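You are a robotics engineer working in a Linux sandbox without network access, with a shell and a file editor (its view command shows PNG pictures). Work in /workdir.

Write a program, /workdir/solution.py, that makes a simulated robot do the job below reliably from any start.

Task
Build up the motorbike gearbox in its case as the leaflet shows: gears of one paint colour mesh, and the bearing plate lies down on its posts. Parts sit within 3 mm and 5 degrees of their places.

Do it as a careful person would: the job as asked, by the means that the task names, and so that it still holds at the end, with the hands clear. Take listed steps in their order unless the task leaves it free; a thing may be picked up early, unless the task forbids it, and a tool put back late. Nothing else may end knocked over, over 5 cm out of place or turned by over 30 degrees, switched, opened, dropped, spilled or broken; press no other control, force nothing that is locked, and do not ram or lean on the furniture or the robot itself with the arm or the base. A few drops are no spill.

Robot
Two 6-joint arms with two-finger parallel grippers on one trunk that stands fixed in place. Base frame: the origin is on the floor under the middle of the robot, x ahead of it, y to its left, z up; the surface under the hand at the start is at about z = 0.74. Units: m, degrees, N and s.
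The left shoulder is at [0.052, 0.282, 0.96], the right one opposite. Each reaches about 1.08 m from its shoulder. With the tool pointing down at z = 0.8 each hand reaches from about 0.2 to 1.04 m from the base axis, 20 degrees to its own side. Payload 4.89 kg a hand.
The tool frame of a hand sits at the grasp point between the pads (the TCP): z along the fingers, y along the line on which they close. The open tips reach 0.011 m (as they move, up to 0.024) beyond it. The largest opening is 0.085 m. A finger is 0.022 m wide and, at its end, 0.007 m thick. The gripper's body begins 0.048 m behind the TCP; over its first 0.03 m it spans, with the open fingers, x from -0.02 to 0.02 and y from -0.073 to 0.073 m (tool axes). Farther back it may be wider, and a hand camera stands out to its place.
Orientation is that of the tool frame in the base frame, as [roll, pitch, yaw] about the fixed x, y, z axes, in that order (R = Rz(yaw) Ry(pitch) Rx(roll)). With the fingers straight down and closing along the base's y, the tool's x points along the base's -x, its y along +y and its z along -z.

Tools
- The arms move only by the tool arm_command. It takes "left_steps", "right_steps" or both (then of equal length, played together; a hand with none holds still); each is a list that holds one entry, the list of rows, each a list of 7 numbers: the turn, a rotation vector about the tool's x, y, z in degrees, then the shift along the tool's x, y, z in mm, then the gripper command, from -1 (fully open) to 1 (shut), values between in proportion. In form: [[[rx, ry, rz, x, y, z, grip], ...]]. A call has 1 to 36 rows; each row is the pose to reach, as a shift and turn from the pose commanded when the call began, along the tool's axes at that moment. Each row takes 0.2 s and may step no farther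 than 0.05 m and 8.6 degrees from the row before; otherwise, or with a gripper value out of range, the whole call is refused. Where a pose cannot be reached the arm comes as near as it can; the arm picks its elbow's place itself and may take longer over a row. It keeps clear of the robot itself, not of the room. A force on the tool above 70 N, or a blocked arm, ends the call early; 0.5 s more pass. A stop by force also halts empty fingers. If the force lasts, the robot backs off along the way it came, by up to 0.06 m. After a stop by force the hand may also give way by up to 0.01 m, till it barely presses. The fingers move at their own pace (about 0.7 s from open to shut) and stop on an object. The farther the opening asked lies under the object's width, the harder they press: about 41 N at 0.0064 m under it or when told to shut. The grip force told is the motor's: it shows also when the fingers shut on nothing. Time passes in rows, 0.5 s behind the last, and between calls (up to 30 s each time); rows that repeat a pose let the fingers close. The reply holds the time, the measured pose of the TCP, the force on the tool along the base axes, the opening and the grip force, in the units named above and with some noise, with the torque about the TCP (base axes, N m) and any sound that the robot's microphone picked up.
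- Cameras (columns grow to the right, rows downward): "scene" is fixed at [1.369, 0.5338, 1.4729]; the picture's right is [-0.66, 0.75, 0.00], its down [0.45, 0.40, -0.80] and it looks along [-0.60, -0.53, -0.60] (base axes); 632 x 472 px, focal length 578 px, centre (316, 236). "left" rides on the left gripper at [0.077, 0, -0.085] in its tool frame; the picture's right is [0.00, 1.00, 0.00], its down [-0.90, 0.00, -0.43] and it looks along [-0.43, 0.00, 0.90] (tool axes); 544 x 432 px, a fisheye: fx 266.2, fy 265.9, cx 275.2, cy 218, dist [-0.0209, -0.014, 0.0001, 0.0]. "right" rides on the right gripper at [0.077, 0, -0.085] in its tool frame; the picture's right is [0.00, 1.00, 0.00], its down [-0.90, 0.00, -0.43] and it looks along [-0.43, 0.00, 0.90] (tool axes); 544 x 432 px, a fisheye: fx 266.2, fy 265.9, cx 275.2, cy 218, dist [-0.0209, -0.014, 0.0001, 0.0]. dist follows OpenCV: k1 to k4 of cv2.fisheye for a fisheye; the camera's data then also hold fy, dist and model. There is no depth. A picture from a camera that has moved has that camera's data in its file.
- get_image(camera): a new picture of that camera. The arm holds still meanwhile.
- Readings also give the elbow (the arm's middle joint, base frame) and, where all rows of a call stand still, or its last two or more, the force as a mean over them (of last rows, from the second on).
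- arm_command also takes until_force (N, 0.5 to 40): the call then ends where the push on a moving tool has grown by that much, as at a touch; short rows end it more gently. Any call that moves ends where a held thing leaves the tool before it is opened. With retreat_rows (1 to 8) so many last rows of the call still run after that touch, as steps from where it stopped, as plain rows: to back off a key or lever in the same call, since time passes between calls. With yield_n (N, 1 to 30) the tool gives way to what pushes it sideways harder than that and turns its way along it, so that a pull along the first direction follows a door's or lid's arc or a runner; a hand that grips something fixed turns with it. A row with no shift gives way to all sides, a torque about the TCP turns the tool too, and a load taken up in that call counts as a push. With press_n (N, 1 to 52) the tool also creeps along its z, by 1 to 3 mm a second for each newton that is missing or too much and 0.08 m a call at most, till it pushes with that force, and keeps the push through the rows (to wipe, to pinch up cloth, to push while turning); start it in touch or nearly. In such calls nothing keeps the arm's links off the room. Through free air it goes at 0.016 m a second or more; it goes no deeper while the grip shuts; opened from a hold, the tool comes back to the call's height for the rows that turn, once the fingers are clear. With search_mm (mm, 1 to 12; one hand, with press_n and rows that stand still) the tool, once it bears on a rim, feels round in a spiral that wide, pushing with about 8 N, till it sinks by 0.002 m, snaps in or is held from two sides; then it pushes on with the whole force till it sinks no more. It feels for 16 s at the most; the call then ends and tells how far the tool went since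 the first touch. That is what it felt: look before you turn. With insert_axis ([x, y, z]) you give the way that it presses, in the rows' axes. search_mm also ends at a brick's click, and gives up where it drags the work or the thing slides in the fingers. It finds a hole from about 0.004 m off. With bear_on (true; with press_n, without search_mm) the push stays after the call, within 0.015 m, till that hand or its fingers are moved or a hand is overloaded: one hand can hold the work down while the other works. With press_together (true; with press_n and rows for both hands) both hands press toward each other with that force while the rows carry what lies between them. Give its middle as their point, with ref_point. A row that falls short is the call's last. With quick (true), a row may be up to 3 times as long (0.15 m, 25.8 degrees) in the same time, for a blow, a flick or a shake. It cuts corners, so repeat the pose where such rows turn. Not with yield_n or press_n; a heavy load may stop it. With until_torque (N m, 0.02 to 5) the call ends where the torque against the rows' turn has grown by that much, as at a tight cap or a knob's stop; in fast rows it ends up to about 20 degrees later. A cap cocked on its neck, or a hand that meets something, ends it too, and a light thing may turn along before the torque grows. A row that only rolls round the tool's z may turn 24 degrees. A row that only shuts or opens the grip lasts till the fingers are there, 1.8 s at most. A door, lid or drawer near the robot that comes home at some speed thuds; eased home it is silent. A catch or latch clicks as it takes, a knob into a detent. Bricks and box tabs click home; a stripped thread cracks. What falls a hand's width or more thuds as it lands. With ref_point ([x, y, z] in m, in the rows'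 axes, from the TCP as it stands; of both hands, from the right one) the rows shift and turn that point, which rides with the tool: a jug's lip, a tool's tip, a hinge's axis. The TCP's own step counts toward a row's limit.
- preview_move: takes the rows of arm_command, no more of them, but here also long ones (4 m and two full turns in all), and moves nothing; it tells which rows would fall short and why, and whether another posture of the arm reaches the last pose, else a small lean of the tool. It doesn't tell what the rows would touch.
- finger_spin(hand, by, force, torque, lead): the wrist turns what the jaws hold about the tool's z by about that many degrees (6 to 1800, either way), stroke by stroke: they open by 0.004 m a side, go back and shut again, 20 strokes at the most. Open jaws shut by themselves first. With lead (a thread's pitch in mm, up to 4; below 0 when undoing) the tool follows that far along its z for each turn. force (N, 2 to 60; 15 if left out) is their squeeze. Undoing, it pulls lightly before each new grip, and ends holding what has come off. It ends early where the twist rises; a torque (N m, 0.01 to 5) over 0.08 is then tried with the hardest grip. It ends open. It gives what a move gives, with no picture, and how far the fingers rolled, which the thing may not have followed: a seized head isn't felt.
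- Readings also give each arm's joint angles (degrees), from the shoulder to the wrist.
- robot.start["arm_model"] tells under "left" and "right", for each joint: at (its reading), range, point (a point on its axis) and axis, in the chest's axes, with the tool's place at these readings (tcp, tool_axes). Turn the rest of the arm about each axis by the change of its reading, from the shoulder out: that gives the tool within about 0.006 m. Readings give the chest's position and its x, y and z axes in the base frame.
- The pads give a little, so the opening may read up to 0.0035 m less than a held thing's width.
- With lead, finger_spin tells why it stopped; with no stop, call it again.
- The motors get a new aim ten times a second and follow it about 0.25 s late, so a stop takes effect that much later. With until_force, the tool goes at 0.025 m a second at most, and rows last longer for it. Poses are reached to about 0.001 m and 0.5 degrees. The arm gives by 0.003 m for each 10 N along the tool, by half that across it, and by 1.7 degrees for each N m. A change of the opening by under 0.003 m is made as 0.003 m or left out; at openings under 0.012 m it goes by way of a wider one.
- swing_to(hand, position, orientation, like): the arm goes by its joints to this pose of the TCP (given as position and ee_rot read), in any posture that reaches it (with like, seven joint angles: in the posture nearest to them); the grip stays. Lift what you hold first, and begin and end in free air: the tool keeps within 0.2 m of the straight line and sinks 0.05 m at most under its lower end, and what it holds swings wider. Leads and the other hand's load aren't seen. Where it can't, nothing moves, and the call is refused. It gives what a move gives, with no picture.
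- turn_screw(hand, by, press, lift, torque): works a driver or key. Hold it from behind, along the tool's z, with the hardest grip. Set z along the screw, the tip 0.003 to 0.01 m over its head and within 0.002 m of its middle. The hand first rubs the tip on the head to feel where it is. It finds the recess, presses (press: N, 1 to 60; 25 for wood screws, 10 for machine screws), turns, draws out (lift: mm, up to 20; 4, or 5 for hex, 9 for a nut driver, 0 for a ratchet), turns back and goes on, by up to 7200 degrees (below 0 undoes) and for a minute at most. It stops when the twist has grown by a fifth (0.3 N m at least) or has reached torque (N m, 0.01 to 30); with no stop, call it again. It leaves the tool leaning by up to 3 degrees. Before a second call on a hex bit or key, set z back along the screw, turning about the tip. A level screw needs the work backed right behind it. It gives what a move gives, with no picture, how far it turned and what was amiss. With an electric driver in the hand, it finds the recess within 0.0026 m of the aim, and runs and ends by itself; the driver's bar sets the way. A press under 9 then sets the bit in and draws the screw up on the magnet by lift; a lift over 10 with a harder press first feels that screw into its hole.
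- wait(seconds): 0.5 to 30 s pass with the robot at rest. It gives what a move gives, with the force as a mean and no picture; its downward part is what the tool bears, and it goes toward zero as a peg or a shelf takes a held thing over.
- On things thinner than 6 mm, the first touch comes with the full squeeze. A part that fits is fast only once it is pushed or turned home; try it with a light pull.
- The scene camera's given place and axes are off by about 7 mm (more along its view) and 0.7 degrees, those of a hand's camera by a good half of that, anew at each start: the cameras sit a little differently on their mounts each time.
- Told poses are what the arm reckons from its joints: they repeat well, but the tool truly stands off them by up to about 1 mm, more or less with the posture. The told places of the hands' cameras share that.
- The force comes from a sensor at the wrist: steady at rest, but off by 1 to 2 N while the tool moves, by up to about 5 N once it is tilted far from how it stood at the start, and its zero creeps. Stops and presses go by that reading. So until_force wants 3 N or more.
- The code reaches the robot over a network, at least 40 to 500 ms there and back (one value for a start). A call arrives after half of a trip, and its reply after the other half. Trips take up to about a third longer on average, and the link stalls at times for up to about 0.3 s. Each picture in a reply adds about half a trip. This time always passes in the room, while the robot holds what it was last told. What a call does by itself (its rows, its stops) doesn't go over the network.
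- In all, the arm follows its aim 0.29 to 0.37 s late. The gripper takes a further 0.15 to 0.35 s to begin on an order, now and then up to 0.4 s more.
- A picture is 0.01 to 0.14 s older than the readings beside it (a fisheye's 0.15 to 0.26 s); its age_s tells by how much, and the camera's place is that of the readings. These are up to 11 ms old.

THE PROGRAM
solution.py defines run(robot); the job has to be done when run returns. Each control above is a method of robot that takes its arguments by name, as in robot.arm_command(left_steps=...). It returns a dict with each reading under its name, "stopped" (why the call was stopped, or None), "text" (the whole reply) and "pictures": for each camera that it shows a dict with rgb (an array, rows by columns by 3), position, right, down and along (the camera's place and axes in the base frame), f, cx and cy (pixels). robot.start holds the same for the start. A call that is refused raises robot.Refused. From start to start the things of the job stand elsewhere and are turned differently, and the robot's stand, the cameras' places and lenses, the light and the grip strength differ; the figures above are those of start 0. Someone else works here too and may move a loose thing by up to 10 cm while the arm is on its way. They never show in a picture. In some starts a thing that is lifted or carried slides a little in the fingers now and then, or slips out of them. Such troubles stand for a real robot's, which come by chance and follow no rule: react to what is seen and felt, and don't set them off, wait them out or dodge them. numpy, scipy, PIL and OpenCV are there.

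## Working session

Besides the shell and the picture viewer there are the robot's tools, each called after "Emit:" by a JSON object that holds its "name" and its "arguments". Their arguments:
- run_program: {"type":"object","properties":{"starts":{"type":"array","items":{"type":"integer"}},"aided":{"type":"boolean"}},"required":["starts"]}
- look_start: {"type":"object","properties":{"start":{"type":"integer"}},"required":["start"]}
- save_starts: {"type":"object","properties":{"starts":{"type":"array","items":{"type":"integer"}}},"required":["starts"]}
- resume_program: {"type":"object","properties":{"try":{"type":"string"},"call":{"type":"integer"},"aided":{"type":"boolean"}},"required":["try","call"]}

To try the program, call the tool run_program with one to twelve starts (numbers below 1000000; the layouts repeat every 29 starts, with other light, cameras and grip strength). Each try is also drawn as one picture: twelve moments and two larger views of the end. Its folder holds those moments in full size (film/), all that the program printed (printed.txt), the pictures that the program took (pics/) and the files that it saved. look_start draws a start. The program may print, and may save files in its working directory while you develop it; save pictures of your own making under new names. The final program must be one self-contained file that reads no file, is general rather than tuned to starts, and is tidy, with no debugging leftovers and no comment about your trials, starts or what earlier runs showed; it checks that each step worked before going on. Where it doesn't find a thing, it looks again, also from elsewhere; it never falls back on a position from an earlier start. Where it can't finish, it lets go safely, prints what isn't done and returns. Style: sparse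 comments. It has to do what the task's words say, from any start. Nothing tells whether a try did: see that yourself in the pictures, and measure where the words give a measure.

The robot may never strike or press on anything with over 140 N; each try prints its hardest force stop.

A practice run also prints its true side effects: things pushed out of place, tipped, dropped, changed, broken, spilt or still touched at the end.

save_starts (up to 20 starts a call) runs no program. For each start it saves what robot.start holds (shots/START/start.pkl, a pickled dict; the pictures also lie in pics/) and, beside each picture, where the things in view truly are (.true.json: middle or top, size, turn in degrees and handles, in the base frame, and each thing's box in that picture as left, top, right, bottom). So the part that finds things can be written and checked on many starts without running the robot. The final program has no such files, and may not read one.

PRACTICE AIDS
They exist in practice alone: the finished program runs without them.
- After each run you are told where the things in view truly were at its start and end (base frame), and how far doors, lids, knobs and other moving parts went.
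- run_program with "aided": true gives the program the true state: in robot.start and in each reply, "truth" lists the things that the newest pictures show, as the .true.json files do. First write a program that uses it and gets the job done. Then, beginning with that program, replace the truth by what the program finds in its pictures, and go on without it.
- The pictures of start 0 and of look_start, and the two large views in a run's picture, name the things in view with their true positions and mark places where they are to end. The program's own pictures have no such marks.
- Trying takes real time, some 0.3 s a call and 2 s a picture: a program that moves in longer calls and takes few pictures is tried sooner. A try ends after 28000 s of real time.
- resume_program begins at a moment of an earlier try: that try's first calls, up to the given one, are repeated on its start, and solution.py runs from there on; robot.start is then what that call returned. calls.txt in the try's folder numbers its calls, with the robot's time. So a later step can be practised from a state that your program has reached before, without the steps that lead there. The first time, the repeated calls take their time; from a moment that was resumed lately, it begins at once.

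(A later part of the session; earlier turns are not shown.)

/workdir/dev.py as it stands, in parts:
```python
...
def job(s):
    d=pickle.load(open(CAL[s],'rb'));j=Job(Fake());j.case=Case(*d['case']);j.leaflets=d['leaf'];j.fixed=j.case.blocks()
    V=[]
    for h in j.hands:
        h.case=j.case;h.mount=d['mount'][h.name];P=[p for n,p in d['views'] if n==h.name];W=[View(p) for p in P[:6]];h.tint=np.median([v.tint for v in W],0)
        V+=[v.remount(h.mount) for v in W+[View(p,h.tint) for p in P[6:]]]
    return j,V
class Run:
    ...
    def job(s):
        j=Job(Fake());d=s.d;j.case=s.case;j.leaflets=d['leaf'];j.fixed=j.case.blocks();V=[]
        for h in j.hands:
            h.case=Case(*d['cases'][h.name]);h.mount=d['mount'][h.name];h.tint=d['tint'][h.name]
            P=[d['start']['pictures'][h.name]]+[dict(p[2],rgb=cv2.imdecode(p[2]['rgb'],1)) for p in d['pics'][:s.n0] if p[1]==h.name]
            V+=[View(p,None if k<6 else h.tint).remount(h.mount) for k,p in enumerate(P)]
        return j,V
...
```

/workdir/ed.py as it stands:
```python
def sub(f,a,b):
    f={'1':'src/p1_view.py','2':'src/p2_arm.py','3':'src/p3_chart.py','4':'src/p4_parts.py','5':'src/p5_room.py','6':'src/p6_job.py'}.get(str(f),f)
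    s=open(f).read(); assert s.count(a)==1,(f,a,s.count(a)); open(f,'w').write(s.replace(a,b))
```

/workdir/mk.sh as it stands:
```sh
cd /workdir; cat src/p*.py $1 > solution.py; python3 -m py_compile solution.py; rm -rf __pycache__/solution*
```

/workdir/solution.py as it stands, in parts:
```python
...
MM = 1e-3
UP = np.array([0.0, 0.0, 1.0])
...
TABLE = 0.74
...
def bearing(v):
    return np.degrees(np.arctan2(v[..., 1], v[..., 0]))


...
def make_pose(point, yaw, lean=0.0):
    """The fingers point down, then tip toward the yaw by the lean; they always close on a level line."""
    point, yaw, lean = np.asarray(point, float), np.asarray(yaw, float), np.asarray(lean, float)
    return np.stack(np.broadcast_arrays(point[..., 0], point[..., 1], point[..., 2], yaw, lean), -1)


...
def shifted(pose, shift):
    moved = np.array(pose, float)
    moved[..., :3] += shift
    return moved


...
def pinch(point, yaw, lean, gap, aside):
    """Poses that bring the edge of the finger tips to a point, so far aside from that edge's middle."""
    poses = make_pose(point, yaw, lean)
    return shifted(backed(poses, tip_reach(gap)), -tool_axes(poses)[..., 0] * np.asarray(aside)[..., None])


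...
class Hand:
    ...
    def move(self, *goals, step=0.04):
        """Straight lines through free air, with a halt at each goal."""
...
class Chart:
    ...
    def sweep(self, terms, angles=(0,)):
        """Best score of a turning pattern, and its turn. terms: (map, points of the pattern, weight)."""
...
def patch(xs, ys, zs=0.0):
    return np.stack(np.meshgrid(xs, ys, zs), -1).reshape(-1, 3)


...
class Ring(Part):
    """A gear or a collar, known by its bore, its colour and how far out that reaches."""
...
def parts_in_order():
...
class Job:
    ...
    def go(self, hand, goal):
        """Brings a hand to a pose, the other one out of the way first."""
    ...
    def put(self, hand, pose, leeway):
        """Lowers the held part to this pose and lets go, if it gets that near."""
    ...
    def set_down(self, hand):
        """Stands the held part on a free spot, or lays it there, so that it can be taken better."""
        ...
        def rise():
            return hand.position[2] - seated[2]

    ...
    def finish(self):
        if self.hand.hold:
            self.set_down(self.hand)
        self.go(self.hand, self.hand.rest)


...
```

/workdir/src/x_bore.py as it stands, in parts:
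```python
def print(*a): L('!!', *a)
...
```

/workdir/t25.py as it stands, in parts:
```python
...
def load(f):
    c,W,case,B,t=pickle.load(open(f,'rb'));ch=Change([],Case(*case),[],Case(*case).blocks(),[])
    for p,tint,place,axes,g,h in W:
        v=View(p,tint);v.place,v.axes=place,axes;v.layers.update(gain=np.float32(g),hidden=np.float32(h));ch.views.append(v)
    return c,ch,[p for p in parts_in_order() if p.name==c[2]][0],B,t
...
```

```bash
cd /workdir && rm -rf src_ctx8 && cp -r src src_ctx8 && cat > /tmp/e.py <<'EOF'
from ed import sub
sub(4, """            yield wall, pinch(points, yaw, lean, wall, 11 * MM * np.sign(lean)), 1 + spread / (3 * MM) + 5 * abs(ways @ self.axis)
""", """            yield (wall, pinch(points, yaw, lean, wall, 11 * MM * np.sign(lean)),
                   1 + spread / (3 * MM) + 5 * abs(ways @ self.axis))
""")
sub(4, """        for lean in (55, 50, 60, 45, 40, 35, 65, 0, 10, 20, 30):
            yield pinch(points, bearing(np.outer(-head * way, self.axis)), way * lean, self.width, way * 11 * MM * min(lean / 20, 1))
""", """        yaw = bearing(np.outer(-head * way, self.axis))
        for lean in (55, 50, 60, 45, 40, 35, 65, 0, 10, 20, 30):
            yield pinch(points, yaw, way * lean, self.width, way * 11 * MM * min(lean / 20, 1))
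""")
sub(4, """        score, turn = chart.sweep([(steel, patch(along, both * tip / 2), 1), (steel, patch(along, both * (tip + 4 * MM)), -0.7),
                                   (steel, patch(both * (self.height / 2 + 4 * MM), 0), -0.3)], np.arange(0, 180, 5))
""", """        terms = [(steel, patch(along, both * tip / 2), 1), (steel, patch(along, both * (tip + 4 * MM)), -0.7),
                 (steel, patch(both * (self.height / 2 + 4 * MM), 0), -0.3)]
        score, turn = chart.sweep(terms, np.arange(0, 180, 5))
""")
sub(4, """    pairs = [('white', 'plain', (3, 59, 28.3, 33), (2, 28, 13.0, 15)), ('yellow', 'yellow', (3, 54, 20.5, 30), (2, 34, 12.5, 18)),
             ('red', 'red', (3, 49, 17.5, 27), (2, 39, 13.7, 21)), ('blue', 'blue', (2, 45.5, 16.9, 25), (3, 42, 15.3, 23))]
    for level, (colour, paint, *gears) in enumerate(pairs):
        parts += [Ring(f'{colour} {"input" if hole == 2 else "output"} gear', hole, 36.5 + 12 * level, width, 12, paint, painted, teeth)
                  for hole, width, painted, teeth in gears]
""", """    pairs = [('white', 'plain', (3, 59, 28.3, 33), (2, 28, 13.0, 15)),
             ('yellow', 'yellow', (3, 54, 20.5, 30), (2, 34, 12.5, 18)),
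             ('red', 'red', (3, 49, 17.5, 27), (2, 39, 13.7, 21)),
             ('blue', 'blue', (2, 45.5, 16.9, 25), (3, 42, 15.3, 23))]
    for level, (colour, paint, *gears) in enumerate(pairs):
        for hole, width, painted, teeth in gears:
            name = f'{colour} {"input" if hole == 2 else "output"} gear'
            parts.append(Ring(name, hole, 36.5 + 12 * level, width, 12, paint, painted, teeth))
""")
sub(4, """def parts_in_order():
""", '''def parts_in_order():
    """The parts in the leaflet's order, with their sizes in mm."""
''')
sub(6, """                hand.move(shifted(hand.pose, 2 * MM * UP), make_pose(aim[:3] + (rise() + 2 * MM) * UP, aim[3] + turn * 60 / part.teeth))
""", """                yaw = aim[3] + turn * 60 / part.teeth
                hand.move(shifted(hand.pose, 2 * MM * UP), make_pose(aim[:3] + (rise() + 2 * MM) * UP, yaw))
""")
sub(6, """    def finish(self):
        if self.hand.hold:
            self.set_down(self.hand)
        self.go(self.hand, self.hand.rest)
""", '''    def empty_hand(self):
        """Sets down what is still held, if need be where it was taken."""
        try:
            if self.hand.hold:
                self.set_down(self.hand)
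        finally:
            if self.hand.hold:
                self.put(self.hand, self.hand.hold.pose, np.inf)

    def withdraw(self):
        self.go(self.hand, self.hand.rest)
''')
sub(6, "(job.build, job.finish)", "(job.build, job.empty_hand, job.withdraw)")
sub(1, """TABLE = 0.74
OPEN, SPREAD, TIPS, PALM = 0.085, 0.012, 0.0243, 0.0455
CAMERA = np.array([0.077, 0.0, -0.085])
TRIES = ((0, 0), (0, 0), (2, 0), (-2, 0), (0, 1.5), (0, -1.5), (4, 0), (-4, 0), (6, 0), (-6, 0),
         *itertools.product((1, -1, 3, -3, 5, -5), (1, -1)))

HOLE_ROW = np.array([-84.0, -52.0, -6.0, 35.0, 84.0]) * MM
HOLE_TOP = np.array([96.0, 31.5, 31.5, 31.5, 96.0]) * MM
HOLE_RADIUS = np.array([5.0, 6.0, 6.0, 6.0, 5.0]) * MM
BORE, RUN_UP, UPRIGHT = 7 * MM, 8 * MM, 0.97
DRUM, PLATE = 14, 15
SURVEY = ((0.38, 0.22, 0, 0), (0.62, 0.08, 0, 0), (0.84, 0.14, 0, 10), (0.8, 0.36, -150, 0), (0.55, 0.45, -90, 0))
SHAFT_TOP, OVER = TABLE + 0.11, TABLE + 0.152
LEAFLET_HALF, LEAFLET_TOP, LEAFLET_HEEL = 0.21, np.array([-0.15, 0.0, 0.264]), np.array([-0.195, 0.0, 0.0])
""", """TABLE = 0.74

# The gripper.
OPEN, SPREAD, TIPS, PALM = 0.085, 0.012, 0.0243, 0.0455
CAMERA = np.array([0.077, 0.0, -0.085])

# The case, its parts and the leaflet's stand.
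HOLE_ROW = np.array([-84.0, -52.0, -6.0, 35.0, 84.0]) * MM
HOLE_TOP = np.array([96.0, 31.5, 31.5, 31.5, 96.0]) * MM
HOLE_RADIUS = np.array([5.0, 6.0, 6.0, 6.0, 5.0]) * MM
BORE, RUN_UP, UPRIGHT = 7 * MM, 8 * MM, 0.97
DRUM, PLATE = 14, 15
SHAFT_TOP, OVER = TABLE + 0.11, TABLE + 0.152
LEAFLET_HALF, LEAFLET_TOP, LEAFLET_HEEL = 0.21, np.array([-0.15, 0.0, 0.264]), np.array([-0.195, 0.0, 0.0])

# Where a hand looks over the bench from (x, y, yaw, lean), and where it feels for a hole (mm off its aim).
SURVEY = ((0.38, 0.22, 0, 0), (0.62, 0.08, 0, 0), (0.84, 0.14, 0, 10), (0.8, 0.36, -150, 0), (0.55, 0.45, -90, 0))
TRIES = ((0, 0), (0, 0), (2, 0), (-2, 0), (0, 1.5), (0, -1.5), (4, 0), (-4, 0), (6, 0), (-6, 0),
         *itertools.product((1, -1, 3, -3, 5, -5), (1, -1)))
""")
EOF
PYTHONPATH=. python /tmp/e.py && sh mk.sh && python -m py_compile solution.py && wc -l solution.py && awk 'length>125' solution.py | wc -l && grep -n "finish" kin.py src/x_*.py | head; timeout 500 python kin.py 0 2>&1 | tail -5
```

```text
1912 solution.py
0
kin.py:56:    j.finish();print(n,r.n,'%.0fs'%(time.time()-t0),*[o for k,o in enumerate(O) if O[k-2:k]!=[o,o] and (o[-1] not in 'lr' or o[:4] in ('sedr','bepl','insh','oush'))])
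Traceback (most recent call last):
  File "/workdir/kin.py", line 56, in <module>
    j.finish();print(n,r.n,'%.0fs'%(time.time()-t0),*[o for k,o in enumerate(O) if O[k-2:k]!=[o,o] and (o[-1] not in 'lr' or o[:4] in ('sedr','bepl','insh','oush'))])
    ^^^^^^^^
AttributeError: 'Job' object has no attribute 'finish'
```

```bash
cd /workdir && cat src/p5_room.py src/p5b_fall.py; sed -n 150,176p src/p2_arm.py
```

```text
def block(start, end, radius, top):
    """Something solid up to a height, within a radius of a level line."""
    return np.array([*start[:2], *end[:2], radius, top])


def from_line(points, start, end):
    run, offset = end - start, points - start
    share = np.clip((offset * run).sum(-1) / ((run * run).sum(-1) + 1e-12), 0, 1)
    return np.linalg.norm(offset - share[..., None] * run, axis=-1)


def covered(points, blocks, margin):
    inside = np.zeros(points.shape[:-1], bool)
    for b in blocks:
        inside |= from_line(points[..., :2], b[:2], b[2:4]) < b[4] + margin
    return inside


class Clutter:
    """Whatever else stands about: the places, level by level, through which no picture shows the bench."""
    LEVELS = np.array([0.0, 0.015, 0.03, 0.06, 0.1, 0.15])

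    def __init__(self, chart, case):
        self.chart, solid = chart, []
        for height in self.LEVELS[:-1]:
            clear, bench, green = chart.stack(height, 'bench', 'green')
            solid.append((clear.sum(0) > 2.5) & ((bench + green).max(0) < 0.5))
        self.solid = np.logical_and.accumulate(solid) & ~ndimage.binary_dilation(case.holds(chart.points), iterations=5)
        self.forget([])

    def forget(self, blocks):
        self.solid &= ~covered(self.chart.points, blocks, 0.01)
        self.solid[:, 0, 0] = True
        self.reach = np.array([ndimage.distance_transform_edt(~level) - 1 for level in self.solid]) * self.chart.step

    def distance(self, points):
        cells = np.int32(np.round((points[:, :2] - self.chart.points[0, 0, :2]) / self.chart.step))
        inside = np.clip(cells, 0, np.subtract(self.solid.shape[1:], 1))
        level = self.reach[:, inside[:, 0], inside[:, 1]] + apart(cells, inside) * self.chart.step
        return np.hypot(np.maximum(level, 0), np.maximum(points[:, 2] - TABLE - self.LEVELS[1:, None], 0)).min(0)


class Room:
    """What stands on the bench, and the ways past it."""

    def __init__(self, leaflets, blocks, clutter):
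        self.leaflets, self.blocks, self.clutter = leaflets, blocks, clutter

    def ways_out(self, hand, part, poses, gap):
        """From poses that hold a part: up till it is free, then back along the fingers; and the room on each way."""
        tops = [b[5] - part.centre[2] + part.height / 2 for b in self.blocks if covered(part.centre, [b], 0)]
        poses = hand.unwound(poses)
        lifted = shifted(poses, (max(tops, default=0) + 8 * MM) * UP)
        ways = np.stack([poses, lifted, backed(lifted, 0.03)], 1)
        return ways, self.clearance(hand, ways.reshape(-1, 5), gap).reshape(-1, 3).min(1)

    def distance(self, centres, radii):
        """How far each ball is from all that stands about; far ones count as 0.04 m."""
        radii = np.broadcast_to(radii, centres.shape[:-1])
        free = np.full(radii.shape, 0.04)
        top, heel = LEAFLET_TOP[::2], LEAFLET_HEEL[::2]
        for stand in self.leaflets:
            q = turned(centres - at_height(stand, TABLE), -stand[2])
            near = (abs(q[..., 1]) < 0.32) & (abs(q[..., 0] + 0.1) < 0.21) & (q[..., 2] < 0.37)
            x, y, z = q[near].T
            side = np.minimum(from_line(np.c_[x, z], np.zeros(2), top), from_line(np.c_[x, z], heel, top))
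            side[(x < z / top[1] * top[0]) & (x > heel[0] + z / top[1] * (top[0] - heel[0]))] = 0
            gap = np.hypot(side, np.maximum(abs(y) - LEAFLET_HALF, 0)) - radii[near] - 5 * MM
            free[near] = np.minimum(free[near], gap)
        low = centres[..., 2] - radii < TABLE + 0.18
        points, reach, least = centres[low], radii[low], free[low]
        if self.clutter:
            least = np.minimum(least, self.clutter.distance(points) - reach)
        for b in self.blocks:
            span = apart(b[:2], b[2:4]) / 2 + b[4] + 0.04
            near = (points[:, 2] - reach < b[5] + 0.04) & (abs(points[:, 0] - (b[0] + b[2]) / 2) - reach < span)
            near &= abs(points[:, 1] - (b[1] + b[3]) / 2) - reach < span
            if near.any():
                level, above = from_line(points[near, :2], b[:2], b[2:4]) - b[4], points[near, 2] - b[5]
                gap = np.where((level > 0) & (above > 0), np.hypot(level, above), np.maximum(level, above))
                least[near] = np.minimum(least[near], gap - reach[near])
        free[low] = least
        return free

    def clearance(self, hand, poses, gap, load=(), slack=0):
        """The least room round arm, hand and load in each pose; negative also where it can't be reached."""
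        reached, arm, arm_radii = hand.shape(poses, slack)
        balls, poses = np.vstack([hand_balls(gap), *load]), poses[reached]
        centres = np.concatenate([poses[:, None, :3] + balls[:, :3] @ tool_axes(poses).swapaxes(1, 2), arm[reached]], 1)
        radii = np.r_[balls[:, 3], arm_radii]
        over_bench = centres[..., 2] - radii - TABLE
        over_bench[:, :24] = over_bench[:, len(balls) - len(load):len(balls)] = 1
        room = np.full(len(reached), -1.0)
        room[reached] = np.minimum(self.distance(centres, radii), over_bench).min(1)
        return room

    def route(self, hand, start, goal, gap, load=()):
        """Poses to pass on straight lines, the goal last; None if no way is found."""
        ends, random = np.array([start, goal]), np.random.default_rng(0)
        tight = self.clearance(hand, ends, gap, load, 1)
        drawn_in = make_pose(ends[:, :3] - 0.15 * unit(ends[:, :3] - hand.base) + 0.05 * UP, ends[:, 3])

        def length(a, b):
            return np.linalg.norm((a - b) * (1, 1, 1, 0.001, 0.002), axis=-1)

        def roomy(poses):
            needed = (np.maximum(tight, -0.01) - 1.5 * MM + 0.1 * length(poses[:, None], ends)).min(1)
            return self.clearance(hand, poses, gap, load, 1) > np.minimum(needed, margin)

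        for count, margin in ((40, 0.022), (150, 0.014), (300, 0.006)):
            nodes = start + np.clip(random.uniform(-0.6, 1.6, (count, 1)), 0, 1) * (goal - start)
            nodes += random.normal(size=(count, 5)) * (0.15, 0.15, 0, 20, 25) * random.random((count, 1)) ** 2
            nodes[:, 2] += random.random(count) * (TABLE + 0.42 - nodes[:, 2])
            nodes = np.vstack([shifted(ends, 0.04 * UP), shifted(ends, 0.1 * UP), backed(ends, 0.06), drawn_in, nodes])
            nodes = np.vstack([ends, nodes[roomy(nodes)]])
            queue, done = [(0.0, 0.0, [0])], set()
            for _ in range(12 * count):
                while queue and queue[0][2][-1] in done:
                    heapq.heappop(queue)
                if not queue:
                    break
                _, cost, path = heapq.heappop(queue)
                if len(path) > 1 and not roomy(between(*nodes[path[-2:]], 0.012, 5.0)).all():
                    continue
                if path[-1] == 1:
                    return list(nodes[path[1:]])
                done.add(path[-1])
                costs = cost + length(nodes, nodes[path[-1]]) + 0.05
                for k, guess in enumerate(costs + 1.3 * length(nodes, goal)):
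                    if k not in done:
                        heapq.heappush(queue, (guess, costs[k], path + [k]))
        return None


def fill_hull(image, pixels, value):
    cv2.fillConvexPoly(image, cv2.convexHull(np.int32(pixels * 16)), value, shift=4)


def ray_heights(view, blocks):
    """For each pixel, the height at which its ray meets one of the blocks."""
    heights = np.zeros_like(view.layers['grey'])
    for z, b in itertools.product(TABLE + np.arange(2, 112, 2) * MM, blocks):
        if z < b[5] + MM:
            rims = view.pixel([at_height(p, z) + around(12) * b[4] for p in np.linspace(b[:2], b[2:4], 5)])
            for k in range(4):
                fill_hull(heights, np.vstack(rims[k:k + 2]), z)
    return heights


class Change:
    """What pictures show that earlier ones from the same poses did not, apart from the parts that are known."""

    def __init__(self, pairs, case, leaflets, fixed, known):
        self.views, self.case, self.room = [view for view, _ in pairs], case, Room(leaflets, fixed + known, None)
        for view, earlier in pairs:
            pixels = np.dstack(np.indices(view.layers['grey'].shape)[::-1])
            points = view.place + view.ray(pixels) * (view.place[2] - TABLE)
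            clear = ndimage.minimum_filter(view.layers['clear'] * earlier.read(points, 'clear'), 11) > 250
            step = np.subtract(*(np.log(cv2.GaussianBlur(v.colour(points), (0, 0), 0.8) + 12) for v in (view, earlier)))
            step -= np.median(step[clear], 0)
            step = cv2.medianBlur(abs(step.mean(2) + 0.1) - 0.1 + 3 * step.std(2), 3)
            new = ramp(step / np.clip(ndimage.maximum_filter(cv2.blur(step, (5, 5)), 13), 0.5, 1.4), 0.15, 0.45)
            bench = np.maximum(view.layers['bench'], view.layers['green']) / 255 * ~case.holds(view.onto(pixels, TABLE))
            clear &= ndimage.maximum_filter(ray_heights(view, known), 5) == 0
            gain = (new * (1 - bench) - (1 - new) * (1 + bench)) * clear
            view.layers.update(gain=np.float32(gain), hidden=ray_heights(view, fixed))

    def blobs(self, size):
        """Where several pictures agree on something new, the plainest first."""
        chart = Chart(self.views, self.case.middle - 0.45, self.case.middle + 0.45, 4 * MM)
        levels, votes = np.arange(6, 125, 8) * MM, []
        for height in levels:
            _, gain, hidden = chart.stack(height, 'gain', 'hidden')
            votes.append(ndimage.gaussian_filter(np.maximum((gain * (hidden < TABLE + height)).sum(0) - 1, 0), size / 0.016))
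        peaks = chart.peaks(np.max(votes, 0), levels[np.argmax(votes, 0)], 0.2, size)
        return [place + height * UP for _, place, height in peaks]

    @staticmethod
    def gains(views, pieces, grow=0):
        """The gain of each pixel that shows these pieces, or of those in a band round them."""
        gains = [[]]
        for view in views:
            pixels = view.pixel(pieces)
            low, high = np.int32(np.maximum([pixels.min((0, 1)) - 5, pixels.max((0, 1)) + 6], 0))
            gain, hidden = (view.layers[name][low[1]:high[1], low[0]:high[0]] for name in ('gain', 'hidden'))
            if gain.size:
                mask = np.zeros(gain.shape, np.uint8)
                for piece in pixels:
                    fill_hull(mask, piece - low, 1)
                if grow:
                    mask = cv2.dilate(mask, None, iterations=grow) - cv2.dilate(mask, None)
                gains.append(gain[(mask > 0) & (gain != 0) & (hidden < pieces[..., 2].mean() + 2 * MM)])
        return np.concatenate(gains)

    def fit(self, part, centre):
        """(likeness, centre, axis) of the part laid over what is new at a place."""
        views = [view for view in self.views if view.read(centre + around(8) * 0.01, 'gain').any()]
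        views = sorted(views, key=lambda view: view.grain(centre))[:8]
        if isinstance(part, Ring) and self.case.holds(centre) and views:
            found = self.fit_face(part, views, centre)
            if found[0] > 0.45:
                return found
        likeness, centre, axis = self.fit_outline(part, views, centre)
        return likeness * (self.room.distance(centre[None], 0)[0] > 0), centre, axis

    def fit_face(self, ring, views, centre):
        """In the case, shadows hide a ring's outline, but not its painted face."""
        radii = np.array([BORE - 2 * MM, BORE + 1.5 * MM, ring.painted - 2 * MM, ring.painted + 2 * MM])
        circles = around(16) * radii[:, None, None]
        for view in views:
            bright = view.layers[ring.paint] * np.float32(np.max([view.layers[name] for name in 'rgb'], 0))
            view.layers['face'] = bright / (ndimage.maximum_filter(bright, int(0.016 / view.grain(centre))) + 2000)

        def contrast(tops, turn):
            points = tops[..., None, None, :] + circles @ Rotation.from_rotvec([*turn, 0]).as_matrix().T
            face, hidden, clear = np.swapaxes([view.read(points, 'face', 'hidden', 'clear') for view in views], 0, 1)
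            seen = clear * (hidden < points[..., 2] + 4 * MM)
            return (face * seen).sum((0, -1)) / (seen.sum((0, -1)) + 8) @ (-1, 1, 1, -1)

        line = np.arange(-30, 31, 2.5) * MM
        tops = at_height(centre, TABLE) + patch(line, line, np.arange(23, 45, 4) * MM)
        start = np.r_[tops[np.argmax(contrast(tops, (0, 0)) * (self.room.distance(tops, 0) > 0))], 0, 0]
        state, likeness = climb(lambda s: contrast(s[:3], s[3:]), start, np.r_[np.full(3, 3 * MM), 0.3, 0.3])
        axis = Rotation.from_rotvec([*state[3:], 0]).apply(UP)
        return likeness, state[:3] - axis * ring.height / 2, axis

    def fit_outline(self, part, views, centre):
        shape, floor = part.pieces(), TABLE + self.case.floors(centre)[-1]

        def posed(state):
            pieces = state[:3] + shape @ Rotation.from_rotvec(state[3:]).as_matrix().T
            return pieces, max(floor - pieces[..., 2].min(), 0)

        def score(state):
            pieces, sunk = posed(state)
            return self.gains(views, pieces).sum() - 10 * (sunk / MM) ** 2

        steps = np.r_[np.full(3, 5 * MM), np.full(3, 0.25)]
        starts = [np.r_[centre + posed(np.r_[centre, turn])[1] * UP, turn] for turn in part.turns()]
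        state = max((climb(score, start, steps) for start in starts), key=lambda found: found[1])[0]
        state = climb(score, state, steps)[0]
        inside, outside = (self.gains(views, posed(state)[0], grow) > 0 for grow in (0, 4))
        axis = Rotation.from_rotvec(state[3:]).apply(UP)
        likeness = inside.sum() / (inside.size + 50) - outside.sum() / (outside.size + 1)
        body = np.linspace(state[:3], posed(state)[0].reshape(-1, 3), 5)[2:4]
        paint = max([view.read(body, part.paint).mean() for view in views], default=0)
        return likeness * ramp(paint, 0.1, 0.3), state[:3], axis * np.sign(axis[2])
        roll = wrap(roll - poses[:, 3] + swing) + poses[:, 3] - swing
        tilt = np.degrees(np.arctan2((z * out).sum(1), -z[:, 2]))
        reached = ((span < 0.812 + 0.003 * slack) & (span > 0.22) & (abs(roll) < 166 + 3 * slack)
                   & (abs((z * across).sum(1)) < 0.93) & (tilt > -55) & (wrist[:, 0] > 0.26)
                   & (np.minimum(wrist[:, 1] * self.side, poses[:, 1] * self.side) > -0.34))
        balls = [(self.base + (elbow - self.base) * t + 0.138 * inward, 0.075) for t in np.linspace(0.45, 1, 10)]
        balls += [(elbow + t * inward, 0.08) for t in (0.02, 0.06, 0.1, 0.14)]
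        balls += [(elbow + (knuckle - elbow) * t + 0.007 * inward, 0.07) for t in np.linspace(0.1, 1, 12)]
        balls += [(knuckle + t * inward, 0.053) for t in (0.06, 0.1, 0.134)] + [(wrist - 0.05 * link, 0.053)]
        balls += [(wrist + t * z, radius) for t, radius in ((-0.015, 0.053), (0.02, 0.053), (0.06, 0.045), (0.1, 0.041))]
        return reached, np.stack([p for p, _ in balls], 1), np.array([r for _, r in balls])

    def has_lost(self, stopped):
        """A part that was taken askew may turn in the fingers and still be held."""
        turned_over = abs(self.gap - self.hold.gap) > 3 * MM and not self.hold.part.askew
        return turned_over or self.gap < 2 * MM or 'left the tool' in stopped

    def send(self, rows, **options):
        reply = self.robot.arm_command(**{f'{self.name}_steps': [rows]}, **options)
        self.readings.update(reply)
        if self.hold and self.has_lost(reply['stopped'] or ''):
            part = self.hold.part
            part.last_seen = self.position
            self.release(self.hold.gap)
            raise Slipped(f'the {part.name} slipped out of the fingers')
        return reply['stopped']
```

```bash
cd /workdir && sed -i 's/j.finish();/j.empty_hand();j.withdraw();/' kin.py && timeout 500 python kin.py 0 4 2>&1 | tail -3
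```

```text
the white input gear was not found
0 290 7s insh:l oush:l whouge:r+10 reinge:r-10 blinge:l+5 sedr:l bepl:l
4 298 5s insh:r oush:r cado:r-5 sedr:l sedr:l-55 bepl:r
```

```bash
cd /workdir && cat kin.py | head -50; python - <<'EOF'
import json,glob
names=set()
for f in glob.glob('/workdir/shots/0/pics/*.true.json'):
    d=json.load(open(f))
    for t in (d if isinstance(d,list) else d.get('things',[])): names.add(t['name'])
print(sorted(names))
EOF
```

```text
"""kinematic dry run: perception replaced by truth, contacts faked"""
from dev import *
import os;MOVE=[float(x) for x in os.environ.get('MOVE','').split()]
class R:
    Refused=KeyError
    def __init__(s,n): s.start=start(0); s.r={k:v for k,v in s.start.items() if k!='pictures'}; s.n=0
    def arm_command(s,**k):
        s.n+=1;h=[h for h in HANDS if h+'_steps' in k][0];row=np.array(k[h+'_steps'][0]);Q=Rotation.from_euler('xyz',s.r[h+'_ee_rot'],degrees=True)
        d=np.diff(np.vstack([np.zeros(7),row]),axis=0);W=Rotation.from_rotvec(np.vstack([np.zeros(3),row[:,:3]]),degrees=True)
        assert len(row)<=36 and np.linalg.norm(d[:,3:6],axis=1).max()<50 and np.degrees((W[:-1].inv()*W[1:]).magnitude()).max()<8.6
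        s.r[h+'_position']=s.r[h+'_position']+Q.apply(row[-1,3:6])*1e-3;s.r[h+'_ee_rot']=(Q*Rotation.from_rotvec(row[-1,:3],degrees=True)).as_euler('xyz',degrees=True)
        s.r[h+'_finger_gap']=max(.0425*(1-row[-1,6]),s.w);return dict(s.r,stopped=None)
for c in (Part,Rod): c.inspect=lambda s,v:(1,s.centre,s.axis)
for c in (Ring,Plate,Rod): c.slide=Part.slide
class FV:
    def mask_leaflets(s,*a): return s
Hand.look=lambda s:FV()
ph=Job.press_home;Job.press_home=lambda s,p:ph(s,p)*0
tk=Job.take
def take(s,h,w,p,o):
    s.robot.w=p.width;tk(s,h,w,p,o);O.append('%s:%s%s'%(short(p.name),h.name[0],'%+d'%w[0][4] if w[0][4] else ''))
Job.take=take
ps=Job.plan_sweep
def plan(s,p,q):
    r=ps(s,p,q);O.append('<sweep %s %d@%d yaw%d lean%d>'%(short(p.name),np.linalg.norm(r[3])*1e3,bearing(r[3]),r[2][3],r[2][4]) if r else '<NO SWEEP %s>'%short(p.name));return r
Job.plan_sweep=plan
rt=Room.route
def route(s,h,a,b,g,l=()):
    r=rt(s,h,a,b,g,l)
    if r is None: print('no route',h.name,a,b,g,len(l),(s.clearance(h,np.linspace(a,b,12),g,l)*1e3).round())
    return r
Room.route=route
Job.search=Job.compare=lambda *a:[]
for n in map(int,sys.argv[1:]) if len(sys.argv)>1 else sorted(CAL):
    G=sorted(f.split('/')[1] for f in glob.glob('runs/*_start*/log.pkl') if f[5:8]>='025' and int(f.split('start')[1].split('/')[0])%29==n)
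    if G:
        r=R(n);r.w=0;j=Job(r);O=[];k,V=Run(G[-1]).job();k.take_stock(V);t0=time.time()
        for a in ('case','leaflets','fixed','clutter','parts'): setattr(j,a,getattr(k,a))
    else:
        r=R(n);r.w=0;j=Job(r);T=truth(n%29);O=[];t0=time.time();j.case,j.leaflets=layout(n);j.fixed=j.case.blocks()
        j.clutter=Clutter.__new__(Clutter);j.clutter.chart=ch=Chart([],(0.25,-0.85),(1.2,0.85),4*MM);m=n if n in CAL else 18;S=pickle.load(open('v/stock%d.pkl'%m,'rb'))[1]
        loc=j.case.local(ch.points);c=np.clip(np.int32(np.round((layout(m)[0].place(loc)[...,:2]-(.25,-.85))/.004)),0,np.subtract(S.shape[1:],1))
        j.clutter.solid=S[:,c[...,0],c[...,1]]&((loc[...,0]<-.3)&(loc[...,1]<.18)&(loc[...,1]>-.25)|(m==n))
        for p in j.parts:
            t=[t for t in T if myname(t['name'])==p.name]
            if not t: p.skip=1;continue
            t=t[0];T.remove(t);p.centre=np.array(t['centre'])
            if 'plate' in p.name: p.axis=heading(t['yaw'])
            elif t['tilt']>45: p.axis=heading(t['yaw']+90)
    j.rack_block=j.rack();j.clutter.forget(j.room().blocks)
['bearing plate', 'case dowel', 'first input gear', 'first output gear', 'fourth input gear', 'fourth output gear', 'input shaft', 'output shaft', 'second input gear', 'second output gear', 'selector drum', 'third input gear', 'third output gear', 'thrust collar']
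```

Emit:
{"name": "run_program", "arguments": {"starts": [159,160,161,162,163,164,165], "aided": false}}

```text
start 159: the program ran to its end; ended at 902 s after 456 calls; force stops 0; side effects: none; picture: runs/042_start159/film.png
truly, at the start (base frame, m): input shaft middle [0.734, -0.235, 0.795], turned -94.0 degrees; output shaft middle [0.679, -0.231, 0.795], turned -94.0 degrees; selector drum middle [0.588, -0.156, 0.795], turned -138.0 degrees; first input gear middle [0.775, 0.027, 0.746], turned 117.0 degrees; first output gear middle [0.716, 0.181, 0.746], turned -96.0 degrees; second input gear middle [0.533, 0.234, 0.746], turned 141.0 degrees; second output gear middle [0.462, -0.014, 0.746], turned 13.0 degrees; third input gear middle [0.904, 0.103, 0.746], turned 111.0 degrees; third output gear middle [0.617, 0.13, 0.746], turned 2.0 degrees; fourth input gear middle [0.898, 0.221, 0.746], turned 66.0 degrees; fourth output gear middle [0.742, 0.088, 0.746], turned -174.0 degrees; thrust collar middle [0.541, 0.001, 0.745], turned 13.0 degrees; case dowel middle [0.426, -0.14, 0.753], turned 64.0 degrees; thrust collar middle [0.433, 0.053, 0.745], turned -22.0 degrees; case dowel middle [0.784, -0.182, 0.753], turned 17.0 degrees; bearing plate middle [0.562, -0.357, 0.745], turned -131.0 degrees
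truly, at the end (base frame, m): input shaft middle [0.657, -0.051, 0.801], turned 11.0 degrees; output shaft middle [0.654, -0.092, 0.801], turned -99.0 degrees; selector drum middle [0.66, -0.005, 0.801], turned -142.0 degrees; first output gear middle [0.654, -0.092, 0.783], turned -111.0 degrees; second output gear middle [0.654, -0.092, 0.795], turned 123.0 degrees; third output gear middle [0.654, -0.092, 0.806], turned -2.0 degrees; fourth input gear middle [0.657, -0.051, 0.818], turned 53.0 degrees; fourth output gear middle [0.654, -0.092, 0.818], turned -178.0 degrees; thrust collar middle [0.657, -0.051, 0.829], turned 15.0 degrees; case dowel middle [0.662, 0.027, 0.837], turned 57.0 degrees; thrust collar middle [0.654, -0.092, 0.829], turned -23.0 degrees; bearing plate middle [0.656, -0.057, 0.841], turned -95.0 degrees; mailer leaflet middle [0.489, -0.781, 0.873], turned 86.0 degrees; distance sleeve middle [0.582, 0.571, 0.745], turned -94.0 degrees; wheel spacer middle [0.577, 0.501, 0.747], turned -94.0 degrees
truly, parts that move: blue mailer right lid wing turns from 90 (shut) to 0 (open) degrees: 0 at the start, 0 to 0 on the way, 0 at the end
Trying again: the fingers met something on their way to the yellow output gear.
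The gearbox is built up.

start 160: the program ran to its end; ended at 909 s after 436 calls; force stops 0; side effects: none; picture: runs/042_start160/film.png
truly, at the start (base frame, m): input shaft middle [0.805, -0.008, 0.795], turned -77.0 degrees; output shaft middle [0.751, -0.02, 0.795], turned -77.0 degrees; selector drum middle [0.695, 0.323, 0.789], turned -148.0 degrees; first input gear middle [0.495, 0.274, 0.746], turned 5.0 degrees; first output gear middle [0.809, 0.173, 0.746], turned -16.0 degrees; second input gear middle [0.46, 0.323, 0.746], turned 127.0 degrees; second output gear middle [0.79, 0.284, 0.746], turned 159.0 degrees; third input gear middle [0.619, 0.363, 0.746], turned 90.0 degrees; third output gear middle [0.453, 0.146, 0.746], turned -29.0 degrees; fourth input gear middle [0.469, -0.009, 0.746], turned 15.0 degrees; fourth output gear middle [0.534, 0.051, 0.746], turned 161.0 degrees; thrust collar middle [0.806, 0.052, 0.745], turned -132.0 degrees; case dowel middle [0.846, -0.201, 0.753], turned -77.0 degrees; thrust collar middle [0.863, -0.083, 0.745], turned -149.0 degrees; case dowel middle [0.573, 0.198, 0.753], turned 166.0 degrees; bearing plate middle [0.599, -0.164, 0.745], turned 158.0 degrees
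truly, at the end (base frame, m): output shaft middle [0.686, 0.09, 0.801], turned -80.0 degrees; selector drum middle [0.675, 0.177, 0.801], turned 130.0 degrees; first output gear middle [0.686, 0.09, 0.783], turned 56.0 degrees; second input gear middle [0.68, 0.131, 0.794], turned 124.0 degrees; second output gear middle [0.686, 0.09, 0.795], turned 156.0 degrees; third input gear middle [0.68, 0.131, 0.806], turned 87.0 degrees; third output gear middle [0.685, 0.09, 0.806], turned -32.0 degrees; fourth input gear middle [0.681, 0.131, 0.818], turned 11.0 degrees; fourth output gear middle [0.686, 0.09, 0.818], turned 158.0 degrees; case dowel middle [0.691, 0.042, 0.837], turned -75.0 degrees; bearing plate middle [0.681, 0.125, 0.841], turned -83.0 degrees; mailer leaflet middle [0.655, -0.617, 0.873], turned 97.0 degrees; sprocket nut middle [0.51, 0.501, 0.745], turned -173.0 degrees; sprocket nut middle [0.557, 0.533, 0.745], turned -173.0 degrees; sprocket nut middle [0.517, 0.45, 0.745], turned -173.0 degrees; sprocket nut middle [0.563, 0.482, 0.745], turned -173.0 degrees
Trying again: the white output gear slipped out of the fingers.
The gearbox is built up.

start 161: the program ran to its end; ended at 1136 s after 566 calls; force stops 0; side effects: none; picture: runs/042_start161/film.png
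truly, at the start (base frame, m): input shaft middle [0.666, 0.192, 0.795], turned 80.0 degrees; output shaft middle [0.721, 0.183, 0.795], turned 80.0 degrees; selector drum middle [0.913, 0.074, 0.789], turned 131.0 degrees; first input gear middle [0.9, -0.28, 0.746], turned 132.0 degrees; first output gear middle [0.658, -0.212, 0.746], turned 103.0 degrees; second input gear middle [0.838, 0.013, 0.746], turned -38.0 degrees; second output gear middle [0.545, -0.282, 0.746], turned -53.0 degrees; third input gear middle [0.564, -0.116, 0.746], turned 99.0 degrees; third output gear middle [0.756, -0.189, 0.746], turned -171.0 degrees; fourth input gear middle [0.908, -0.088, 0.746], turned -78.0 degrees; fourth output gear middle [0.595, -0.019, 0.746], turned 7.0 degrees; thrust collar middle [0.571, 0.062, 0.745], turned 24.0 degrees; case dowel middle [0.983, 0.153, 0.753], turned -153.0 degrees; thrust collar middle [0.98, 0.083, 0.745], turned 177.0 degrees; case dowel middle [0.668, 0.067, 0.759], turned 31.0 degrees; bearing plate middle [0.782, 0.326, 0.745], turned 152.0 degrees
truly, at the end (base frame, m): selector drum middle [0.72, -0.03, 0.801], turned 133.0 degrees; first input gear middle [0.721, 0.016, 0.783], turned -140.0 degrees; first output gear middle [0.723, 0.057, 0.783], turned 102.0 degrees; second input gear middle [0.721, 0.016, 0.794], turned -40.0 degrees; second output gear middle [0.723, 0.057, 0.795], turned 36.0 degrees; third input gear middle [0.722, 0.016, 0.806], turned 98.0 degrees; third output gear middle [0.723, 0.057, 0.806], turned -82.0 degrees; fourth input gear middle [0.722, 0.016, 0.818], turned -21.0 degrees; fourth output gear middle [0.724, 0.057, 0.818], turned 4.0 degrees; thrust collar middle [0.723, 0.057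, 0.829], turned -79.0 degrees; case dowel middle [0.719, -0.062, 0.837], turned 121.0 degrees; bearing plate middle [0.722, 0.022, 0.841], turned 88.0 degrees; hub leaflet middle [0.411, -0.553, 0.873], turned 88.0 degrees; blue mailer right front ear middle [0.383, 0.554, 0.741], turned to -0.0 degrees (shut 90.0, open 0.0); blue mailer right outer wall middle [0.467, 0.543, 0.741], turned to -0.0 degrees (shut 90.0, open 0.0); blue mailer right wall top middle [0.466, 0.511, 0.741], turned to 0.0 degrees (shut 90.0, open 0.0)
truly, parts that move: blue mailer right front ear turns from 90 (shut) to 0 (open) degrees: -0 at the start, -0 to -0 on the way, -0 at the end; blue mailer right outer wall turns from 90 (shut) to 0 (open) degrees: -0 at the start, -0 to -0 on the way, -0 at the end; blue mailer right wall top turns from 90 (shut) to 0 (open) degrees: 0 at the start, 0 to 0 on the way, 0 at the end
The gearbox is built up.

start 162: the program ran to its end; ended at 882 s after 437 calls; force stops 0; side effects: none; picture: runs/042_start162/film.png
truly, at the start (base frame, m): input shaft middle [0.828, -0.119, 0.795], turned -92.0 degrees; output shaft middle [0.773, -0.118, 0.795], turned -92.0 degrees; selector drum middle [0.57, 0.019, 0.789], turned -73.0 degrees; first input gear middle [0.599, 0.259, 0.746], turned -160.0 degrees; first output gear middle [0.788, 0.265, 0.746], turned -156.0 degrees; second input gear middle [0.523, 0.27, 0.746], turned -105.0 degrees; second output gear middle [0.87, 0.135, 0.746], turned -153.0 degrees; third input gear middle [0.86, -0.018, 0.746], turned 8.0 degrees; third output gear middle [0.484, 0.087, 0.746], turned -93.0 degrees; fourth input gear middle [0.67, 0.333, 0.746], turned 31.0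 degrees; fourth output gear middle [0.893, 0.318, 0.746], turned 10.0 degrees; thrust collar middle [0.577, 0.098, 0.745], turned -9.0 degrees; case dowel middle [0.472, -0.018, 0.753], turned 148.0 degrees; thrust collar middle [0.627, 0.179, 0.745], turned -88.0 degrees; case dowel middle [0.467, -0.08, 0.753], turned -16.0 degrees; bearing plate middle [0.658, -0.298, 0.745], turned -92.0 degrees
truly, at the end (base frame, m): selector drum middle [0.725, 0.105, 0.801], turned -77.0 degrees; first output gear middle [0.721, 0.018, 0.783], turned 111.0 degrees; second output gear middle [0.721, 0.018, 0.795], turned -8.0 degrees; third output gear middle [0.721, 0.017, 0.806], turned -99.0 degrees; fourth input gear middle [0.723, 0.059, 0.818], turned 28.0 degrees; fourth output gear middle [0.721, 0.018, 0.818], turned 6.0 degrees; case dowel middle [0.727, 0.137, 0.837], turned -19.0 degrees; bearing plate middle [0.723, 0.053, 0.841], turned -93.0 degrees; mailer leaflet middle [0.567, -0.674, 0.873], turned 87.0 degrees; sprocket nut middle [0.623, 0.505, 0.745], turned 177.0 degrees; wheel spacer middle [0.634, 0.61, 0.747], turned -93.0 degrees
Trying again: the fingers did not get the yellow output gear.
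The gearbox is built up.

start 163: the program ran to its end; ended at 1502 s after 679 calls; force stops 0; side effects: none; picture: runs/042_start163/film.png
truly, at the start (base frame, m): input shaft middle [0.693, 0.106, 0.795], turned 87.0 degrees; output shaft middle [0.748, 0.103, 0.795], turned 87.0 degrees; selector drum middle [0.663, -0.009, 0.789], turned 71.0 degrees; first input gear middle [0.904, -0.361, 0.746], turned 3.0 degrees; first output gear middle [0.874, -0.225, 0.746], turned -2.0 degrees; second input gear middle [0.917, 0.009, 0.746], turned 80.0 degrees; second output gear middle [0.667, -0.085, 0.746], turned -50.0 degrees; third input gear middle [0.774, -0.31, 0.746], turned -80.0 degrees; third output gear middle [0.998, -0.052, 0.746], turned 56.0 degrees; fourth input gear middle [0.732, -0.245, 0.746], turned -98.0 degrees; fourth output gear middle [0.953, -0.224, 0.746], turned -106.0 degrees; thrust collar middle [0.881, 0.24, 0.745], turned -2.0 degrees; case dowel middle [0.872, -0.074, 0.745], turned 92.0 degrees; thrust collar middle [0.928, -0.132, 0.745], turned 59.0 degrees; case dowel middle [0.681, -0.169, 0.753], turned -13.0 degrees; bearing plate middle [0.703, 0.274, 0.745], turned 113.0 degrees
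truly, at the end (base frame, m): input shaft middle [0.788, -0.074, 0.801], turned 148.0 degrees; selector drum middle [0.789, -0.12, 0.801], turned 72.0 degrees; first input gear middle [0.788, -0.073, 0.783], turned 98.0 degrees; first output gear middle [0.787, -0.032, 0.783], turned 99.0 degrees; second input gear middle [0.788, -0.074, 0.794], turned -169.0 degrees; second output gear middle [0.787, -0.033, 0.795], turned -19.0 degrees; third input gear middle [0.788, -0.074, 0.806], turned -98.0 degrees; third output gear middle [0.787, -0.032, 0.806], turned 118.0 degrees; fourth input gear middle [0.788, -0.074, 0.818], turned -97.0 degrees; fourth output gear middle [0.787, -0.032, 0.818], turned -59.0 degrees; case dowel middle [0.786, 0.016, 0.837], turned -31.0 degrees; bearing plate middle [0.788, -0.067, 0.841], turned 92.0 degrees; hub leaflet middle [0.516, -0.662, 0.873], turned 92.0 degrees; blue mailer front wall middle [0.411, 0.556, 0.741], turned to 0.0 degrees (shut 90.0, open 0.0); blue mailer middle [0.496, 0.558, 0.741], turned -88.0 degrees; blue mailer left front ear middle [0.409, 0.671, 0.741], turned to -0.0 degrees (shut 90.0, open 0.0)
truly, parts that move: blue mailer front wall turns from 90 (shut) to 0 (open) degrees: 0 at the start, 0 to 0 on the way, 0 at the end; blue mailer left front ear turns from 90 (shut) to 0 (open) degrees: -0 at the start, -0 to -0 on the way, -0 at the end
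Trying again: the input shaft slipped out of the fingers.
Trying again: the fingers did not get the white input gear.
Trying again: the thrust collar slipped out of the fingers.
The gearbox is built up.

start 164: the program ran to its end; ended at 1104 s after 538 calls; force stops 0; side effects: none; picture: runs/042_start164/film.png
truly, at the start (base frame, m): input shaft middle [0.798, -0.116, 0.795], turned -81.0 degrees; output shaft middle [0.743, -0.125, 0.795], turned -81.0 degrees; selector drum middle [0.87, -0.113, 0.789], turned -105.0 degrees; first input gear middle [0.509, 0.066, 0.746], turned -60.0 degrees; first output gear middle [0.758, 0.275, 0.746], turned -100.0 degrees; second input gear middle [0.931, 0.327, 0.746], turned 135.0 degrees; second output gear middle [0.879, 0.132, 0.746], turned 125.0 degrees; third input gear middle [0.84, 0.233, 0.746], turned -88.0 degrees; third output gear middle [0.655, 0.335, 0.746], turned 94.0 degrees; fourth input gear middle [0.533, 0.318, 0.746], turned -68.0 degrees; fourth output gear middle [0.527, 0.189, 0.746], turned 110.0 degrees; thrust collar middle [0.695, 0.188, 0.745], turned 161.0 degrees; case dowel middle [0.685, -0.055, 0.759], turned -43.0 degrees; thrust collar middle [0.859, -0.015, 0.745], turned 27.0 degrees; case dowel middle [0.515, 0.021, 0.753], turned -55.0 degrees; bearing plate middle [0.662, -0.334, 0.745], turned -17.0 degrees
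truly, at the end (base frame, m): input shaft middle [0.74, 0.042, 0.801], turned -170.0 degrees; output shaft middle [0.741, 0.001, 0.801], turned -80.0 degrees; selector drum middle [0.738, 0.088, 0.801], turned 167.0 degrees; first output gear middle [0.741, 0.001, 0.783], turned 172.0 degrees; second output gear middle [0.741, 0.001, 0.795], turned 129.0 degrees; third input gear middle [0.739, 0.042, 0.806], turned -86.0 degrees; third output gear middle [0.741, 0.001, 0.806], turned 96.0 degrees; fourth input gear middle [0.739, 0.042, 0.818], turned -66.0 degrees; fourth output gear middle [0.741, 0.001, 0.818], turned 112.0 degrees; thrust collar middle [0.742, 0.001, 0.829], turned -34.0 degrees; case dowel middle [0.743, -0.048, 0.837], turned -124.0 degrees; thrust collar middle [0.74, 0.042, 0.829], turned 28.0 degrees; case dowel middle [0.737, 0.12, 0.837], turned -53.0 degrees; bearing plate middle [0.74, 0.036, 0.841], turned -88.0 degrees; mailer leaflet middle [0.655, -0.702, 0.873], turned 92.0 degrees; wheel spacer middle [0.599, 0.582, 0.747], turned -88.0 degrees
The gearbox is built up.

start 165: the program ran to its end; ended at 938 s after 503 calls; force stops 0; side effects: none; picture: runs/042_start165/film.png
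truly, at the start (base frame, m): input shaft middle [0.702, 0.057, 0.795], turned 88.0 degrees; output shaft middle [0.757, 0.055, 0.795], turned 88.0 degrees; selector drum middle [0.63, 0.001, 0.789], turned -25.0 degrees; first input gear middle [0.884, -0.115, 0.746], turned -3.0 degrees; first output gear middle [0.664, -0.107, 0.746], turned 118.0 degrees; second input gear middle [0.939, -0.151, 0.746], turned 83.0 degrees; second output gear middle [0.641, -0.203, 0.746], turned 25.0 degrees; third input gear middle [0.714, -0.305, 0.746], turned 51.0 degrees; third output gear middle [0.948, -0.076, 0.746], turned 8.0 degrees; fourth input gear middle [0.873, -0.344, 0.746], turned -84.0 degrees; fourth output gear middle [0.609, -0.327, 0.746], turned 6.0 degrees; thrust collar middle [0.961, -0.243, 0.745], turned 72.0 degrees; case dowel middle [0.65, 0.074, 0.753], turned 111.0 degrees; thrust collar middle [0.684, -0.018, 0.745], turned -1.0 degrees; case dowel middle [0.636, 0.18, 0.753], turned 122.0 degrees; bearing plate middle [0.864, 0.142, 0.745], turned -7.0 degrees
truly, at the end (base frame, m): input shaft middle [0.786, -0.121, 0.801], turned 17.0 degrees; output shaft middle [0.787, -0.08, 0.801], turned 87.0 degrees; selector drum middle [0.786, -0.167, 0.801], turned -26.0 degrees; first input gear middle [0.786, -0.121, 0.783], turned -73.0 degrees; first output gear middle [0.787, -0.08, 0.783], turned 150.0 degrees; second input gear middle [0.786, -0.121, 0.794], turned 127.0 degrees; second output gear middle [0.787, -0.079, 0.795], turned 24.0 degrees; third input gear middle [0.786, -0.121, 0.806], turned 50.0 degrees; third output gear middle [0.787, -0.08, 0.806], turned 63.0 degrees; fourth input gear middle [0.786, -0.121, 0.818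], turned -85.0 degrees; fourth output gear middle [0.787, -0.079, 0.818], turned 118.0 degrees; case dowel middle [0.785, -0.199, 0.837], turned 73.0 degrees; bearing plate middle [0.787, -0.115, 0.841], turned 89.0 degrees; hub leaflet middle [0.49, -0.697, 0.873], turned 89.0 degrees; blue mailer front wall middle [0.436, 0.524, 0.741], turned to 0.0 degrees (shut 90.0, open 0.0); blue mailer left front ear middle [0.439, 0.639, 0.741], turned to -0.0 degrees (shut 90.0, open 0.0)
truly, parts that move: blue mailer front wall turns from 90 (shut) to 0 (open) degrees: 0 at the start, 0 to 0 on the way, 0 at the end; blue mailer left front ear turns from 90 (shut) to 0 (open) degrees: -0 at the start, -0 to -0 on the way, -0 at the end
Trying again: the blue output gear slipped out of the fingers.
Trying again: the blue output gear slipped out of the fingers.
Feeling for it: the blue output gear slipped out of the fingers over its place.
The gearbox is built up.
```

```bash
cd /workdir; ls runs/042_start159/pics | tail -12; ls runs/042_start159/pics | wc -l; sed -n 1,12p runs/042_start159/calls.txt | cut -c1-200
```

```text
441_right.json
441_right.png
460_right.json
460_right.png
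462_right.json
462_right.png
469_right.json
469_right.png
481_right.json
481_right.png
488_right.json
488_right.png
162
1 4.0 s arm_command
2 7.2 s arm_command
3 10.0 s arm_command
4 10.2 s get_image
5 12.7 s arm_command
6 12.8 s get_image
7 15.1 s arm_command
8 15.3 s get_image
9 20.6 s arm_command
10 21.6 s arm_command
11 21.7 s get_image
12 24.6 s arm_command
```

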